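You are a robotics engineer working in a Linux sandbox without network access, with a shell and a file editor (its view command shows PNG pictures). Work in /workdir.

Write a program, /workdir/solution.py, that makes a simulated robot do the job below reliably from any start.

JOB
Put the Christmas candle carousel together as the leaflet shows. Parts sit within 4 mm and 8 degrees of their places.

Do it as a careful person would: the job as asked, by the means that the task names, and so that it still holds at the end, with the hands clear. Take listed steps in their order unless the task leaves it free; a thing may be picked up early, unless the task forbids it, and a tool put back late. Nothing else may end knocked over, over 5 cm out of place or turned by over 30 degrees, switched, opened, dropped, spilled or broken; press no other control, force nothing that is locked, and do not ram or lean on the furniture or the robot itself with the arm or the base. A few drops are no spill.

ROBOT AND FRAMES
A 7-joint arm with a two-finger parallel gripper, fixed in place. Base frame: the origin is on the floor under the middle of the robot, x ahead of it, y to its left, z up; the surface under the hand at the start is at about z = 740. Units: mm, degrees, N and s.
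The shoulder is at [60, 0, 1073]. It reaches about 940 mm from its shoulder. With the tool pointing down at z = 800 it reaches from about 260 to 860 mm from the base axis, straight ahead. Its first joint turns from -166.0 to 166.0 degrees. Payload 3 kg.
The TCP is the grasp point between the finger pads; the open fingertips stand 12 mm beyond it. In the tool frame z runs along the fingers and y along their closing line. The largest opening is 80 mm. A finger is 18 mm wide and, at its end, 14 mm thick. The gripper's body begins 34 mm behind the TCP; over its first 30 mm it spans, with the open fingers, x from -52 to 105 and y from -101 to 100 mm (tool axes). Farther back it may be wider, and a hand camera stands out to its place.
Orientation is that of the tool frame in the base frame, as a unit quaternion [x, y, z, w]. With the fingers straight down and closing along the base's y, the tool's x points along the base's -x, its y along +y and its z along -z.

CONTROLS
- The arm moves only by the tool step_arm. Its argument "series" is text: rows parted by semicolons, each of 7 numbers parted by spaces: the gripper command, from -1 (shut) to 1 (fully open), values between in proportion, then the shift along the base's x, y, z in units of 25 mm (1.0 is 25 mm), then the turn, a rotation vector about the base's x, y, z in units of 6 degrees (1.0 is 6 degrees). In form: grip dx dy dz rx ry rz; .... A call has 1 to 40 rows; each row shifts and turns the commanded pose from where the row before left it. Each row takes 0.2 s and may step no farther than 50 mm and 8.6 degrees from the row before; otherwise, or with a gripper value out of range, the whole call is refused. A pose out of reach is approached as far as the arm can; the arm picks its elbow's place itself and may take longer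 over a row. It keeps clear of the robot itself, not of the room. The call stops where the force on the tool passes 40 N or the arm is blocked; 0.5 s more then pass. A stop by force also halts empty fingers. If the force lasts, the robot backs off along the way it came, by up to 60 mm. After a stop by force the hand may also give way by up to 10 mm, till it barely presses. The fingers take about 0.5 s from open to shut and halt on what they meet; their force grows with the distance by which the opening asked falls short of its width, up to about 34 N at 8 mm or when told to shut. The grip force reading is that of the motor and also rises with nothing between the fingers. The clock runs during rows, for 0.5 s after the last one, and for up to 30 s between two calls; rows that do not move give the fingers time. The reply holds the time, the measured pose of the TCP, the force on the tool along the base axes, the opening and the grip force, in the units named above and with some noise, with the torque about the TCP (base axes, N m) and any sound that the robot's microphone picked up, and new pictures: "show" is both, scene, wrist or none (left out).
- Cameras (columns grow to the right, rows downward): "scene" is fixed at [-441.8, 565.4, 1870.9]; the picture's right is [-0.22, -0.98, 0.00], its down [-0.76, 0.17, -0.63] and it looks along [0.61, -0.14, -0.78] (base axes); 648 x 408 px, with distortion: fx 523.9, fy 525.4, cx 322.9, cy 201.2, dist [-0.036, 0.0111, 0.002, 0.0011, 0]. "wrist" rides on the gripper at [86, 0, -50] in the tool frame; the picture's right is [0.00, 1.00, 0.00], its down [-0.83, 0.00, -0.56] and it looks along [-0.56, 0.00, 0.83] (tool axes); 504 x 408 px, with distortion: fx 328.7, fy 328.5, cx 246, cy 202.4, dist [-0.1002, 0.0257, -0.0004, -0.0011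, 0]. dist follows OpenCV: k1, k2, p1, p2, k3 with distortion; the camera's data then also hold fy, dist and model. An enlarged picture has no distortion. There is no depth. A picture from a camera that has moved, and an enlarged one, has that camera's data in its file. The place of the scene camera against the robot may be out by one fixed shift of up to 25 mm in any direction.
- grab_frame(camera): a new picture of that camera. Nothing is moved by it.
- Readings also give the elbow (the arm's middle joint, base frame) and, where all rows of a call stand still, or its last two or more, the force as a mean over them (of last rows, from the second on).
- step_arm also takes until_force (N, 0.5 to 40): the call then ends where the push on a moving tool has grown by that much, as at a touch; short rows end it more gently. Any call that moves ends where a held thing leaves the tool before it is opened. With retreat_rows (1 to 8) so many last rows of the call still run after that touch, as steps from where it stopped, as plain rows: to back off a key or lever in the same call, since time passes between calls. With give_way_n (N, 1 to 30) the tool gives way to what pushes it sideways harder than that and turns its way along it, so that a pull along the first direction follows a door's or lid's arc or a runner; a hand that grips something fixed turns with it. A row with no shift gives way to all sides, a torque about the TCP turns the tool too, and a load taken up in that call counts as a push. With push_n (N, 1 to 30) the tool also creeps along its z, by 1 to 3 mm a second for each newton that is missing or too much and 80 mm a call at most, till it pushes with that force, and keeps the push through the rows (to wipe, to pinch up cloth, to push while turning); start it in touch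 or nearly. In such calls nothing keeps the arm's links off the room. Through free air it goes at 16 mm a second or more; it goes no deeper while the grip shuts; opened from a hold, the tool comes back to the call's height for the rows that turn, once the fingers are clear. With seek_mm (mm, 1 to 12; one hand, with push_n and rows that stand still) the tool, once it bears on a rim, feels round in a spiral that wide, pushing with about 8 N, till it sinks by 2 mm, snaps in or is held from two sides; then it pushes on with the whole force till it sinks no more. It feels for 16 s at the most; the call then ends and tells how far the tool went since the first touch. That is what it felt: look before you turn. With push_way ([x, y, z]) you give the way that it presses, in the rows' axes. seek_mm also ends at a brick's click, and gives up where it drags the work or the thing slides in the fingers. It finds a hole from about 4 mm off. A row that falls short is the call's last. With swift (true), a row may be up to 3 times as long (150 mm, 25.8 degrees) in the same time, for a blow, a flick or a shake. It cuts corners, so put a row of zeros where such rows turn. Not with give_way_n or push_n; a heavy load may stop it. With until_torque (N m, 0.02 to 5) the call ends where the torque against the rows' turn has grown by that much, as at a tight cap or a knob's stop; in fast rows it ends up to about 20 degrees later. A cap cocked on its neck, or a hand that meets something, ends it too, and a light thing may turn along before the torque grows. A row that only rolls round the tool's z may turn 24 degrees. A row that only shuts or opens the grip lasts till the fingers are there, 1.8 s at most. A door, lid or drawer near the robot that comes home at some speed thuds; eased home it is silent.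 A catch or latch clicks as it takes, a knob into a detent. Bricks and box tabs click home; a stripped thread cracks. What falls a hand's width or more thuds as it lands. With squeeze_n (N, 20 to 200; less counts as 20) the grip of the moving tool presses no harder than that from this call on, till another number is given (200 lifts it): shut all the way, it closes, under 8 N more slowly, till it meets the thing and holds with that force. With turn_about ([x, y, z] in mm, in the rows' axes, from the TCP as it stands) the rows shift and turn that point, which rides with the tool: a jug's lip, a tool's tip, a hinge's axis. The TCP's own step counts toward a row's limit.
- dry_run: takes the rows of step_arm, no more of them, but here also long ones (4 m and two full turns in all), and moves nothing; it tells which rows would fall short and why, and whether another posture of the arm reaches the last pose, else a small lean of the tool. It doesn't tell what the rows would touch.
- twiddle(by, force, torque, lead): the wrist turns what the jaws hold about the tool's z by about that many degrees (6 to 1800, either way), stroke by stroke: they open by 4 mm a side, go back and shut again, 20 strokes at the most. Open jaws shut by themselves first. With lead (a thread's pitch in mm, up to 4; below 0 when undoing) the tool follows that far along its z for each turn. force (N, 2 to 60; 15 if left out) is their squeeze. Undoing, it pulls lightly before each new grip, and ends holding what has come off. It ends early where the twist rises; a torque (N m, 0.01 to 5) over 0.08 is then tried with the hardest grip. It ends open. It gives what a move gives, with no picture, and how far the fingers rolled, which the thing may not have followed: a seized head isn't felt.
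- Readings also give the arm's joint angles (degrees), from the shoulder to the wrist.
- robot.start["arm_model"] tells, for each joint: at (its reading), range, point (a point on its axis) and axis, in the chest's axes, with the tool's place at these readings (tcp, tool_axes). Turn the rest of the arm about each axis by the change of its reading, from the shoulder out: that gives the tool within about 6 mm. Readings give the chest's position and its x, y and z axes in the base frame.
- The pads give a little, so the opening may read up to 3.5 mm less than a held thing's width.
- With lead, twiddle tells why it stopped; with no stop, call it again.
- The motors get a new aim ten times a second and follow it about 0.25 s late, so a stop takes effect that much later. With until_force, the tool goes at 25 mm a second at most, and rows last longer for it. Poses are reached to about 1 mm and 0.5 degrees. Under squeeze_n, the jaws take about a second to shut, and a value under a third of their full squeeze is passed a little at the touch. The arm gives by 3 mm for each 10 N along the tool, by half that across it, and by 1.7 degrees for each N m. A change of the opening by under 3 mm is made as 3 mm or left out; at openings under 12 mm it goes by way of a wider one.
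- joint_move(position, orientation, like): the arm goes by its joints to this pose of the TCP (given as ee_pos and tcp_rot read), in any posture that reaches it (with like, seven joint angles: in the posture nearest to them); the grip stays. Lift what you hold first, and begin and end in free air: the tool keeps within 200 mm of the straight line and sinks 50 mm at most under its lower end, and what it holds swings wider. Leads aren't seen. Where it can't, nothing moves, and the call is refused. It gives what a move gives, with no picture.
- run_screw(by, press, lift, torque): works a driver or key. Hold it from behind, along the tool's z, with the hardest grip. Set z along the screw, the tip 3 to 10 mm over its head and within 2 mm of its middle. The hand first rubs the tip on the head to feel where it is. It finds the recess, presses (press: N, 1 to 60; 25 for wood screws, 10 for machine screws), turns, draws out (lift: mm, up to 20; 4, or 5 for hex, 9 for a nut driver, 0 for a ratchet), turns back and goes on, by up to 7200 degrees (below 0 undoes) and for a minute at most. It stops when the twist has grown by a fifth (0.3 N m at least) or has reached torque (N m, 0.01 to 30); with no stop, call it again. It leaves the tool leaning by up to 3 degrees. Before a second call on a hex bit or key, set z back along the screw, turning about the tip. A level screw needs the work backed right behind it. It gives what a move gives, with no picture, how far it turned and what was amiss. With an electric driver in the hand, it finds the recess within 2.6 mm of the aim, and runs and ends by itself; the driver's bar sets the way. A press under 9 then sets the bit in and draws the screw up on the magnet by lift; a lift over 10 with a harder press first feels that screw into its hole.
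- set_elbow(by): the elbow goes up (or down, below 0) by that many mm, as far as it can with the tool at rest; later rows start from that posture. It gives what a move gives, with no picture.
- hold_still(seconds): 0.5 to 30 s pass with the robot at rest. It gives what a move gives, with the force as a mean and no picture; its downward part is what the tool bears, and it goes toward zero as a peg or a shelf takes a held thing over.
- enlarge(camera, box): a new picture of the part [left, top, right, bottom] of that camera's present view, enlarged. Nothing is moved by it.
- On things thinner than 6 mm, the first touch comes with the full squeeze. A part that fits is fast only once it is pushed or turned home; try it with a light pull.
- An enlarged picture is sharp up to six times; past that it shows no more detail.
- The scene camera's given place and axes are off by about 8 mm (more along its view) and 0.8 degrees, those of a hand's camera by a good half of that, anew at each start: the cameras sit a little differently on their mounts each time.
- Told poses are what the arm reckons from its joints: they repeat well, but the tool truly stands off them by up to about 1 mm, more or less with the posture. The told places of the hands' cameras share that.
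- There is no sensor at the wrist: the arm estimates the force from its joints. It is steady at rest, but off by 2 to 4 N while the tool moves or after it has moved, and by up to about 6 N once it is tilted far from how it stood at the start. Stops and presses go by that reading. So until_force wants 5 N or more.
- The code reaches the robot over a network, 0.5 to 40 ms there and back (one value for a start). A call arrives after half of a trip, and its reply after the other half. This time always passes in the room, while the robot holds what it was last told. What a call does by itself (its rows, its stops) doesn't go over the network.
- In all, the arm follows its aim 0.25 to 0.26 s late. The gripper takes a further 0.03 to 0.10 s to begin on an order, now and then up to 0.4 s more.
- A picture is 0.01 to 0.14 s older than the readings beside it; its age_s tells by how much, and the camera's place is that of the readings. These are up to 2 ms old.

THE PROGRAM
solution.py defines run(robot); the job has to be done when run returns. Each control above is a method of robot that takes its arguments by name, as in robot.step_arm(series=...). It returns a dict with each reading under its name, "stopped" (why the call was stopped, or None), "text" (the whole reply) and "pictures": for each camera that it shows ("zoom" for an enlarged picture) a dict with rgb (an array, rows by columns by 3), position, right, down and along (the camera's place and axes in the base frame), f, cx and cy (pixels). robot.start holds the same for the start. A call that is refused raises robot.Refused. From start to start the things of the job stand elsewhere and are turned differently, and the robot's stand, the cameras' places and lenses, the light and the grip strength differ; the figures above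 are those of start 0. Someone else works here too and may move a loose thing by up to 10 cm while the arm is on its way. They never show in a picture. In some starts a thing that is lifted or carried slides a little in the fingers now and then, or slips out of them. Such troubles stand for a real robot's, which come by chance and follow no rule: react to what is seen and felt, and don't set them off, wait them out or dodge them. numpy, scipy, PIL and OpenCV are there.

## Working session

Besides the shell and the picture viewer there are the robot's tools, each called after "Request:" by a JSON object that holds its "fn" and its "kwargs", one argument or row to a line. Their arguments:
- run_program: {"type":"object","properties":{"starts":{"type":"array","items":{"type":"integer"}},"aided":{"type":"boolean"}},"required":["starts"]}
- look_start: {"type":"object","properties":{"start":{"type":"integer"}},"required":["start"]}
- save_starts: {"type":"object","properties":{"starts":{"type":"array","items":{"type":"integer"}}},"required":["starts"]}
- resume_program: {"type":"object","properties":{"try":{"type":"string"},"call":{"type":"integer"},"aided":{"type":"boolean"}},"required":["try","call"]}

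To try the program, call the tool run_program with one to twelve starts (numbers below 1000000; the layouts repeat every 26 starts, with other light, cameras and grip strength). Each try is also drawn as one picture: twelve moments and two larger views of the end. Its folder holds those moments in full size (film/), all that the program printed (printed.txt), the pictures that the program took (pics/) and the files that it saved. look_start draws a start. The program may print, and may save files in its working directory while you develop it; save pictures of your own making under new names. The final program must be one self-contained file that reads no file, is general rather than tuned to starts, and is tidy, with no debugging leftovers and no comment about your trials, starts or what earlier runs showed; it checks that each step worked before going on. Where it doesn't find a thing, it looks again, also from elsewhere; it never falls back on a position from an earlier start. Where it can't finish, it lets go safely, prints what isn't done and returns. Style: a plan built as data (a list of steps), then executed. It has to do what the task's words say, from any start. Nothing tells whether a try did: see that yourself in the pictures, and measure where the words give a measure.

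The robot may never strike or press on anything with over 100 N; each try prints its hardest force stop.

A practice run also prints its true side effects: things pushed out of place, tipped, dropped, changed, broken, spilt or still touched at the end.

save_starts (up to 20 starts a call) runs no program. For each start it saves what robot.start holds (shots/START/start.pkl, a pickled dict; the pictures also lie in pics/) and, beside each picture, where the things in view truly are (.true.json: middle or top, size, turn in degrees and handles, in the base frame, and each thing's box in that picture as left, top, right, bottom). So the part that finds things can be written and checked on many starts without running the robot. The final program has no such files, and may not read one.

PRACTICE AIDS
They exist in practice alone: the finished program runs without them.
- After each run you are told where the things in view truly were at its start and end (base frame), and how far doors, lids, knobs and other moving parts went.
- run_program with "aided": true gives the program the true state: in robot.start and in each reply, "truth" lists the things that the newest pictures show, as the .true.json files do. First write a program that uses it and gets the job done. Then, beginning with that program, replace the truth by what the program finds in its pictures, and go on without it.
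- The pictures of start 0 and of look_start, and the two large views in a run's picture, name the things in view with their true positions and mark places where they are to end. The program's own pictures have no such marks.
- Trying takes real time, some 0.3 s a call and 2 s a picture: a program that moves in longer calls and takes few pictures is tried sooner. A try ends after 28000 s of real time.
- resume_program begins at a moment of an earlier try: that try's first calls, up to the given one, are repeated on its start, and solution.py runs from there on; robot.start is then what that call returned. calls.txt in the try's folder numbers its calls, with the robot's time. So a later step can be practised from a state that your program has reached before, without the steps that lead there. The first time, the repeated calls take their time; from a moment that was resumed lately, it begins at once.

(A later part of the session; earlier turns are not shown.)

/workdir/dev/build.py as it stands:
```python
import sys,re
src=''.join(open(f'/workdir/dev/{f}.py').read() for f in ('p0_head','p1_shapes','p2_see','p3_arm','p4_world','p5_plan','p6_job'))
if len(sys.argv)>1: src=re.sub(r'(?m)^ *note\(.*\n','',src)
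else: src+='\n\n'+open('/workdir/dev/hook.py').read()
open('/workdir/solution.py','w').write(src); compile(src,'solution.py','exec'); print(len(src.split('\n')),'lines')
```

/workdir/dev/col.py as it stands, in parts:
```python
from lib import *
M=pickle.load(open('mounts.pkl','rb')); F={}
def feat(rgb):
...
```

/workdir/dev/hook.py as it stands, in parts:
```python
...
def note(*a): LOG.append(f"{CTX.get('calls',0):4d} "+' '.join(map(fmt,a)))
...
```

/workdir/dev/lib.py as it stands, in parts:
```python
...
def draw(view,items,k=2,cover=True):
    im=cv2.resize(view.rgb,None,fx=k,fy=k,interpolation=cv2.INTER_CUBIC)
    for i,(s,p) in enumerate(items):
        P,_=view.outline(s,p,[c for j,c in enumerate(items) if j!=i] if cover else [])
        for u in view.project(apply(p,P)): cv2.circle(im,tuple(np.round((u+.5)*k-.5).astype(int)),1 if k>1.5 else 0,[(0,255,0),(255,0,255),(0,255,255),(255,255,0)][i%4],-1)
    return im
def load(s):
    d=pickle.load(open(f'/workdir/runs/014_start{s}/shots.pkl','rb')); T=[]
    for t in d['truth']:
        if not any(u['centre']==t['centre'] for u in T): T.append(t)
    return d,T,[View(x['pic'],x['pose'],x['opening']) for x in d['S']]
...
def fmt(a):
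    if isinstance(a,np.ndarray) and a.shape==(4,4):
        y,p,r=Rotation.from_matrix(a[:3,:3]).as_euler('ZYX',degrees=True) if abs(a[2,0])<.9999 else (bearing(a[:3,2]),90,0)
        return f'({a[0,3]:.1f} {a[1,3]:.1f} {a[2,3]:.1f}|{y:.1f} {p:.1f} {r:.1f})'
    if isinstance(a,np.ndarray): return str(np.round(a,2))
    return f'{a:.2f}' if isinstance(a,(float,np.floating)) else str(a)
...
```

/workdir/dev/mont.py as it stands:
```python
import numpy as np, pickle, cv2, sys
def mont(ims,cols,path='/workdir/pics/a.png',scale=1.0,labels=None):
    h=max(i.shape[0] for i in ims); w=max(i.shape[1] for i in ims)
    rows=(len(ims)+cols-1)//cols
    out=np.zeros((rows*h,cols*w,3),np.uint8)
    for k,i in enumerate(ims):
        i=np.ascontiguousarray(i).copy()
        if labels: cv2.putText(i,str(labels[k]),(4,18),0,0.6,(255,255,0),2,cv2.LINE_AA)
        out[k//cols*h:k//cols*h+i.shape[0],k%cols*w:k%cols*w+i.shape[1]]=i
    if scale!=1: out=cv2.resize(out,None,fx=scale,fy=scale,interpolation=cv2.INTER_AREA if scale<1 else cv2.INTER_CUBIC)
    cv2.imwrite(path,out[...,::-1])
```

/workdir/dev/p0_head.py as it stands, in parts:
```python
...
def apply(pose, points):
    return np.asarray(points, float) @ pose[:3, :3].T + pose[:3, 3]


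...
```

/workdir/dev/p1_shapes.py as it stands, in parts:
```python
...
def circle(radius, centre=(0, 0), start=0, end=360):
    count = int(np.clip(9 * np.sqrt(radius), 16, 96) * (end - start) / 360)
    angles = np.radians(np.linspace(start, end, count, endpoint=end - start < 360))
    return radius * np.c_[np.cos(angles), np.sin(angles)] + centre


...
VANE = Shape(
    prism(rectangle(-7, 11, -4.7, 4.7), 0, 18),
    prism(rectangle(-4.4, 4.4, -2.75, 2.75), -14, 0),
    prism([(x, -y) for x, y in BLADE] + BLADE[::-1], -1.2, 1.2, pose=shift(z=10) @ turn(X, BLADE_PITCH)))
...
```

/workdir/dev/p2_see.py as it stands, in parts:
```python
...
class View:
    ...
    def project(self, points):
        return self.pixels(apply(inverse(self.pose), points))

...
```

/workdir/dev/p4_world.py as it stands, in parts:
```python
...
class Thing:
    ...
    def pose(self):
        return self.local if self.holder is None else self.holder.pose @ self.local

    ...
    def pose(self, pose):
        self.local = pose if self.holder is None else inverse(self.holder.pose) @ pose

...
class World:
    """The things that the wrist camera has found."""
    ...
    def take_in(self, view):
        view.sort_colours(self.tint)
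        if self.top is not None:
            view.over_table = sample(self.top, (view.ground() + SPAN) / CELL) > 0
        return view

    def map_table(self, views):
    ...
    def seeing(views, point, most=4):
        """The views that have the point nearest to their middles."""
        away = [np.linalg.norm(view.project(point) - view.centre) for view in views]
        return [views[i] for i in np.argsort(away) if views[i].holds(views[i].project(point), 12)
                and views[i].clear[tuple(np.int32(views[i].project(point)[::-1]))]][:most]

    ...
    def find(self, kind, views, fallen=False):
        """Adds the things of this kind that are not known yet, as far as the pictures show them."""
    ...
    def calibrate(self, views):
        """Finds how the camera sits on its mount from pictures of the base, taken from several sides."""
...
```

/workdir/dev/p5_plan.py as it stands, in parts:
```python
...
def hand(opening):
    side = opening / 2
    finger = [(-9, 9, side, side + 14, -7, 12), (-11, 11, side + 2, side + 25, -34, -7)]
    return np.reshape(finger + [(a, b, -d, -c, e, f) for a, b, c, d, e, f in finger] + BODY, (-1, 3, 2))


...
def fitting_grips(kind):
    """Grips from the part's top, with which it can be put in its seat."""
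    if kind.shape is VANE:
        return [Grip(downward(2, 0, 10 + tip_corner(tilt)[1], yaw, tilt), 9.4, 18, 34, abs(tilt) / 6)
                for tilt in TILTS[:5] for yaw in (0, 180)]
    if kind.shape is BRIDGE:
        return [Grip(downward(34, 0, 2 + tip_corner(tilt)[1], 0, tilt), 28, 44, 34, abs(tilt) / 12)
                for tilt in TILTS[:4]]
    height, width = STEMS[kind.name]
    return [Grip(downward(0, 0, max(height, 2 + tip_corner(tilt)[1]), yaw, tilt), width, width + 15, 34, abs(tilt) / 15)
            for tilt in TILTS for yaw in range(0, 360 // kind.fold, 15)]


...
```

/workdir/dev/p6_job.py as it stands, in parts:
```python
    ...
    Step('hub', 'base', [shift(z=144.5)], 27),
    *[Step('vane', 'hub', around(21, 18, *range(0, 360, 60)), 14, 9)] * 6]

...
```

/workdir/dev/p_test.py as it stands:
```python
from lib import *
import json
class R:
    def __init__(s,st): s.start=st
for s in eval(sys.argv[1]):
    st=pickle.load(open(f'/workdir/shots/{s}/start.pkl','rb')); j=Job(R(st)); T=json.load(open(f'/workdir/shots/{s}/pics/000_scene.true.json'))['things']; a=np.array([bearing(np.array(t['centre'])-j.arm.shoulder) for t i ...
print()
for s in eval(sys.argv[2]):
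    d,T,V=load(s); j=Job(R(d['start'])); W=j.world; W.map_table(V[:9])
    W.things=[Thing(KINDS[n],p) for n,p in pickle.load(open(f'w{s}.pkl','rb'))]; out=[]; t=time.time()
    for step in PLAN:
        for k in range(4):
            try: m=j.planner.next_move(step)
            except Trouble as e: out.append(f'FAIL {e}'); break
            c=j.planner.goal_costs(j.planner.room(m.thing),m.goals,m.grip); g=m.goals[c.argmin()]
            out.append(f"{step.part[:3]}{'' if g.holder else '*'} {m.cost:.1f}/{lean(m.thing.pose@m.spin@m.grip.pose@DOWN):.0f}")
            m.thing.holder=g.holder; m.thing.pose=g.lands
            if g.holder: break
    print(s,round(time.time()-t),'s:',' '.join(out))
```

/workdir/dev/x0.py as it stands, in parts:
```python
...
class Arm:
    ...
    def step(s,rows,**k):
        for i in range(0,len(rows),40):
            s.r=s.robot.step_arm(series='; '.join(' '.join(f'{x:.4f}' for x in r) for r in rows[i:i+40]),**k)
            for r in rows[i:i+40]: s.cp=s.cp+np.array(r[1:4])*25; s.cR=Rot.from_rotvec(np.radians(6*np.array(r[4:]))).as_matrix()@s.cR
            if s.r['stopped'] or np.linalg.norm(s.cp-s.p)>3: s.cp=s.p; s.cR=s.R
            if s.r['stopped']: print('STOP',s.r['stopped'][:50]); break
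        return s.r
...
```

```bash
cd /workdir/dev; sed -i 's/downward(2, 0, 10 + tip_corner/downward(2, 0, 12 + tip_corner/' p5_plan.py; sed -i 's/, 14, 9)\] \* 6\]/, 14, 8)] * 6]/' p6_job.py
python3 p_test.py "[]" "[0,12,3,10]" & python3 p_test.py "[]" "[5,17,22,24]"; wait; python3 build.py
```

```text
0 29 s: tur 0.2/0 sno 1.5/12 tre 2.6/24 tre 3.4/12 can 0.1/0 can 0.4/0 pos 0.1/0 pos 0.2/0 bri 6.4/12 hub 3.3/0 van 0.2/3 van* 6.2/12 van 1.1/28 van* 7.2/12 van 1.3/28 van* 12.3/12 van* 7.4/0 van 2.7/30 FAIL no vane can be taken FAIL no vane can be taken
12 19 s: tur 0.1/0 sno 1.5/12 tre 3.1/24 tre 4.2/24 can 0.1/0 can 0.3/0 pos 0.1/0 pos 0.2/0 bri 4.3/12 hub 4.6/12 van 0.2/3 van* 5.4/0 van 1.5/28 van* 7.4/0 van 2.5/28 van* 17.8/44 van* 7.7/0 van 2.7/28 FAIL no vane can be taken FAIL no vane can be taken
3 29 s: tur 0.1/0 sno 1.7/12 tre 2.6/24 tre 2.9/12 can 0.0/0 can 0.6/0 pos 0.1/0 pos 0.2/0 bri 4.0/12 hub 3.1/0 van* 4.5/0 van 1.0/28 van* 6.0/0 van 1.4/28 van* 7.0/0 van 2.4/28 van* 11.1/12 van* 7.0/0 van 3.0/30 van* 11.5/12 van* 6.9/0 van 3.2/30 FAIL no vane can be taken
10 21 s: tur 0.9/12 sno 1.5/12 tre 2.6/24 tre 3.3/12 can 0.1/0 can 0.3/0 pos 0.2/0 pos 0.1/0 bri 5.6/12 hub 3.6/0 van 0.3/3 van 0.7/28 van* 5.1/0 van 1.5/28 van* 7.0/0 van 3.4/28 van* 8.4/12 van 2.9/28 van* 11.0/0 van* 6.8/0 van 3.1/28

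5 25 s: tur 1.1/12 sno 2.0/12 tre 2.5/24 tre 3.1/12 can 0.1/0 can 0.3/0 pos 0.1/0 pos 0.2/0 bri 5.0/12 hub 2.8/0 van 0.3/3 van* 5.7/0 van 1.4/28 van* 6.9/0 van 2.5/28 van* 9.8/12 van 4.1/30 van* 11.1/12 van 5.1/30 van* 11.2/12 van* 11.2/24 van 3.7/30
17 31 s: tur 0.2/0 sno 1.6/12 tre 2.4/24 tre 3.4/24 can 0.2/0 can 0.4/0 pos 0.1/0 pos 1.5/0 bri 6.5/12 hub 2.8/0 van* 4.7/0 van 0.8/28 van* 5.2/0 van 1.4/28 van* 6.3/0 van 2.6/28 van* 6.9/12 van 2.0/28 van* 8.2/12 van 3.4/31 van* 11.5/12 van* 7.1/0 van 3.4/31
22 29 s: tur 1.0/12 sno 1.6/12 tre 2.6/24 tre 3.0/12 can 0.0/0 can 0.4/0 pos 0.1/0 pos 0.2/0 bri 5.5/12 hub 3.8/0 van* 4.2/0 van 0.5/28 van* 5.6/0 van 1.4/28 van* 6.3/0 van 2.4/28 van* 8.8/24 van 2.5/28 van* 9.2/24 van 2.7/28 van* 11.6/0 van* 8.5/0 van 4.4/28
24 33 s: tur 0.2/0 sno 1.6/12 tre 2.7/24 tre 2.9/12 can 0.0/0 can 0.7/0 pos 0.1/0 pos 0.2/0 bri 3.9/12 hub 3.2/0 van* 4.6/0 van 1.0/28 van* 5.0/0 van 1.4/28 van* 5.5/0 van 1.5/28 van* 7.5/12 van 2.8/28 van* 9.0/12 van 2.6/28 van* 14.5/0 van* 7.0/0 van 3.2/31
1343 lines
```

```bash
cd /workdir/dev; cat >> lib.py <<'E'
def topview(W,hl=(),k=.6,tools=()):
    im=np.full((int(1100*k),int(1600*k),3),40,np.uint8); px=lambda p:np.c_[(950-p[:,1])*k,(1050-p[:,0])*k].astype(int)
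    for t in W.things:
        for u in px(t.cloud): cv2.circle(im,tuple(u),0,(255,80,80) if t in hl else (200,200,160) if t.holder is None else (120,200,255),-1)
    for T,o in tools:
        for b in hand(o): cv2.polylines(im,[cv2.convexHull(px(apply(T,list(product(*b)))))],True,(0,255,0))
    cv2.circle(im,tuple(px(np.array([[60,0]]))[0]),int(796*k),(90,90,90)); cv2.circle(im,tuple(px(np.array([[60,0]]))[0]),5,(255,255,0))
    return im
E
python3 - <<'E'
s=open('p_test.py').read()
s=s.replace("except Trouble as e: out.append(f'FAIL {e}'); break","except Trouble as e:\n                L=[x for x in W.all(step.part) if x.holder is None]; out.append('FAIL '+' '.join(fmt(x.pose) for x in L)); ims[s]=topview(W,L); break")
s=s.replace("import json","import json\nims={}")+"if ims: mont(list(ims.values()),2,labels=list(ims))\n"
open('p_test.py','w').write(s)
E
python3 p_test.py "[]" "[0,12,3]" | sed 's/.*hub//'
```

```text
 3.3/0 van 0.2/3 van* 6.2/12 van 1.1/28 van* 7.2/12 van 1.3/28 van* 12.3/12 van* 7.4/0 van 2.7/30 FAIL (593.0 456.8 745.9|-41.7 -9.2 -89.9) (807.2 2.3 745.8|-51.1 -6.6 -79.7) FAIL (593.0 456.8 745.9|-41.7 -9.2 -89.9) (807.2 2.3 745.8|-51.1 -6.6 -79.7)
 4.6/12 van 0.2/3 van* 5.4/0 van 1.5/28 van* 7.4/0 van 2.5/28 van* 17.8/44 van* 7.7/0 van 2.7/28 FAIL (706.7 473.4 745.9|-124.6 -9.1 -89.9) (709.5 142.9 732.4|-64.7 -0.0 -28.0) FAIL (706.7 473.4 745.9|-124.6 -9.1 -89.9) (709.5 142.9 732.4|-64.7 -0.0 -28.0)
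 3.1/0 van* 4.5/0 van 1.0/28 van* 6.0/0 van 1.4/28 van* 7.0/0 van 2.4/28 van* 11.1/12 van* 7.0/0 van 3.0/30 van* 11.5/12 van* 6.9/0 van 3.2/30 FAIL (245.4 253.1 732.6|-2.8 -0.1 -28.0)
```

View /workdir/pics/a.png

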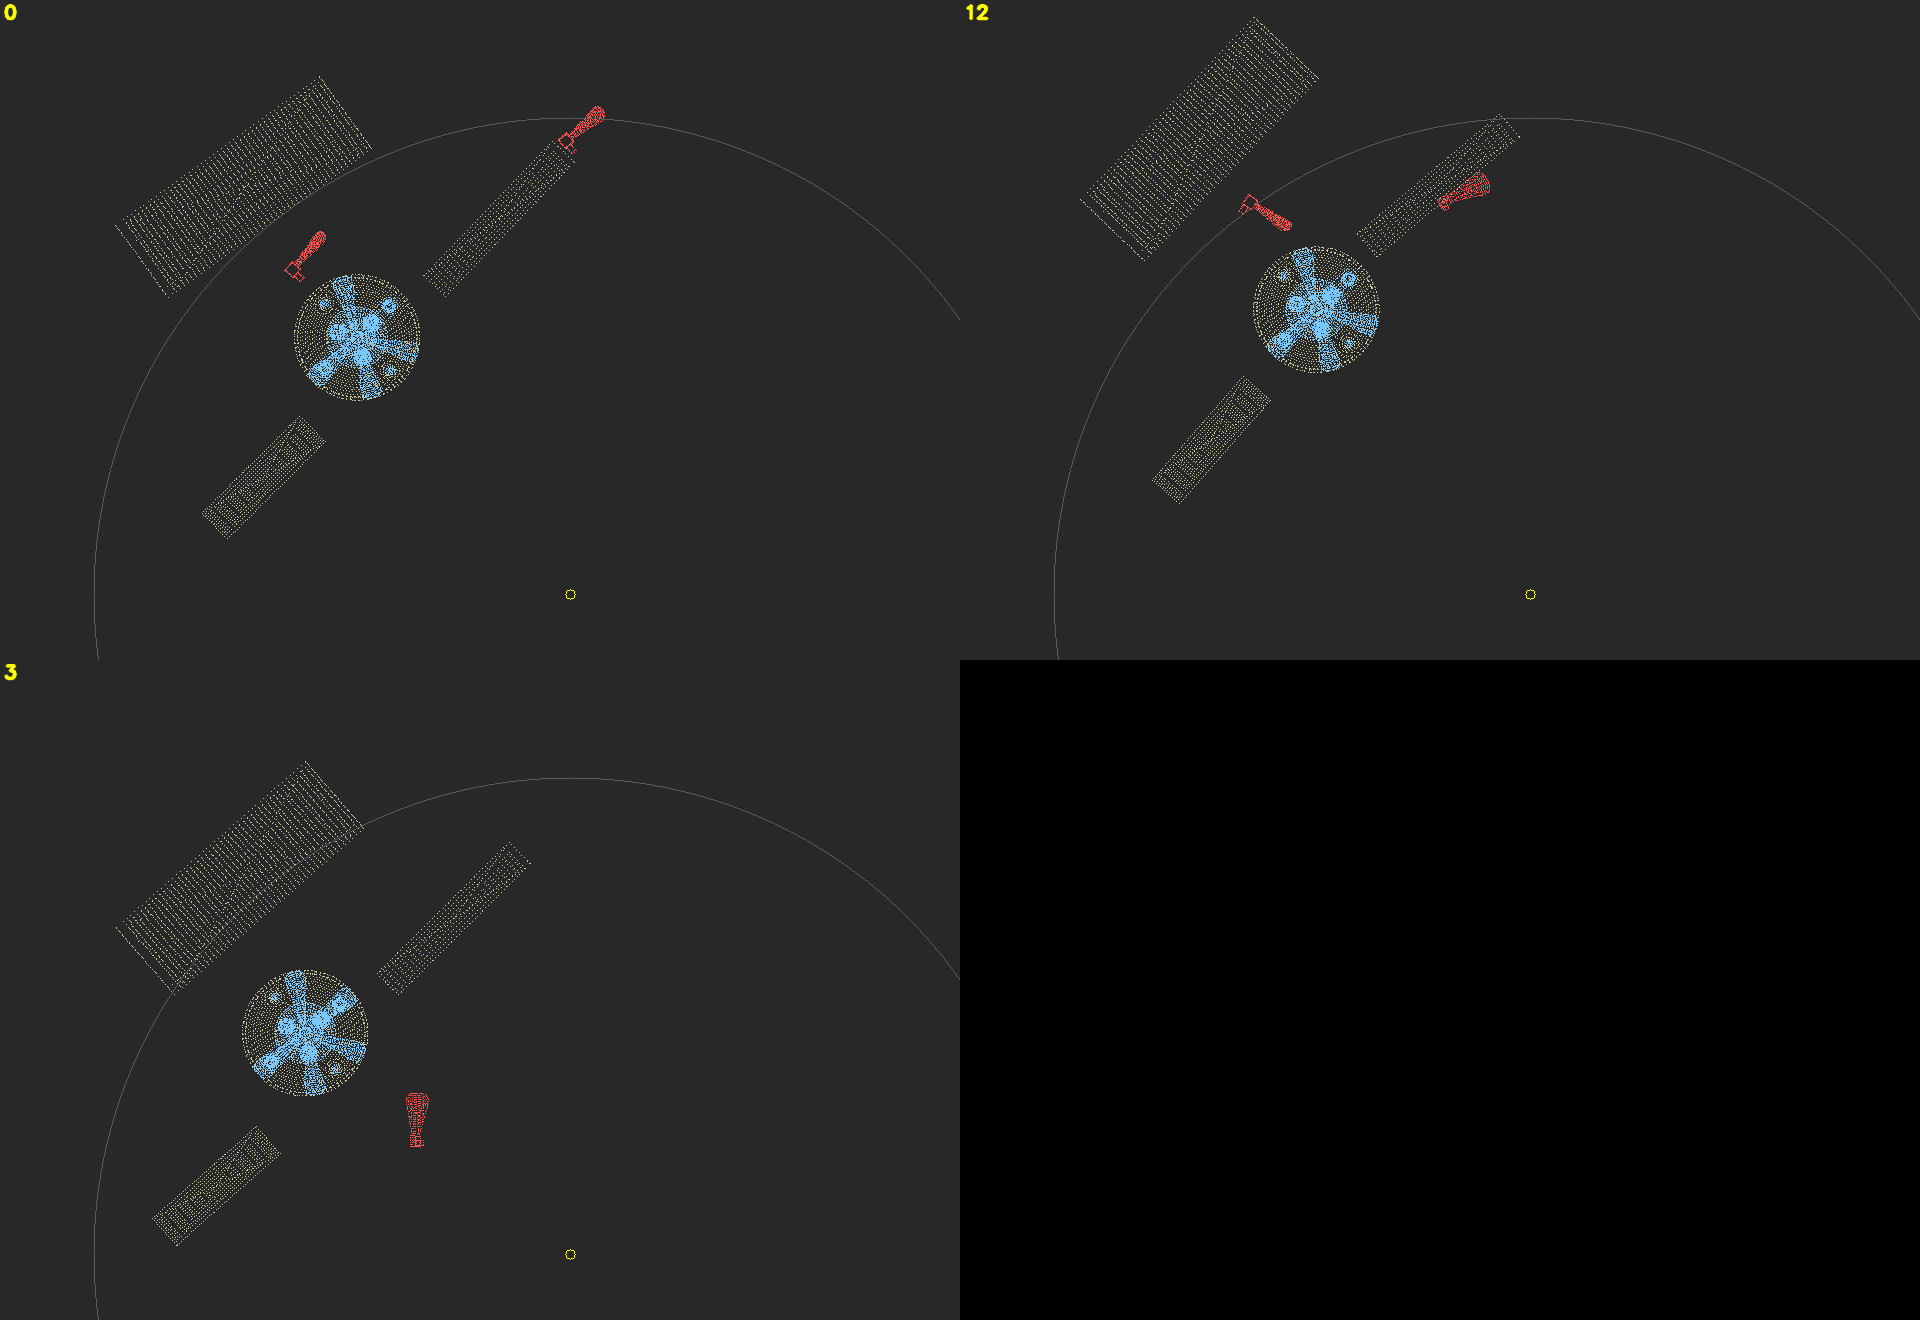

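```bash
cd /workdir/dev; cat > v_test.py <<'E'
from lib import *
ims=[]
for s,pt in ((12,(725,115,755)),(3,(282,254,745)),(0,(830,-25,750))):
    d,T,V=load(s); M=pickle.load(open('mounts.pkl','rb'))[s]; W=World(); W.map_table(V[:9]); W.find(KINDS['base'],V[:9]); W.calibrate(V[9:])
    for v in V: v.pose=v.pose@W.mount; W.take_in(v)
    things=[(KINDS[n].shape,p) for n,p in pickle.load(open(f'w{s}.pkl','rb'))]
    for v in (W.seeing(V,np.array(pt),3)*3)[:3]:
        u=v.project(np.array(pt,float)).astype(int); im=draw(v,[t for t in things if t[0] is VANE],4) if 0 else cv2.resize(v.rgb,None,fx=4,fy=4,interpolation=cv2.INTER_CUBIC)
        im=cv2.copyMakeBorder(im,240,240,240,240,0); ims.append(im[u[1]*4+40:u[1]*4+440,u[0]*4:u[0]*4+480][::-1,::-1])
mont(ims,3)
E
python3 v_test.py
```

```text
(no output)
```

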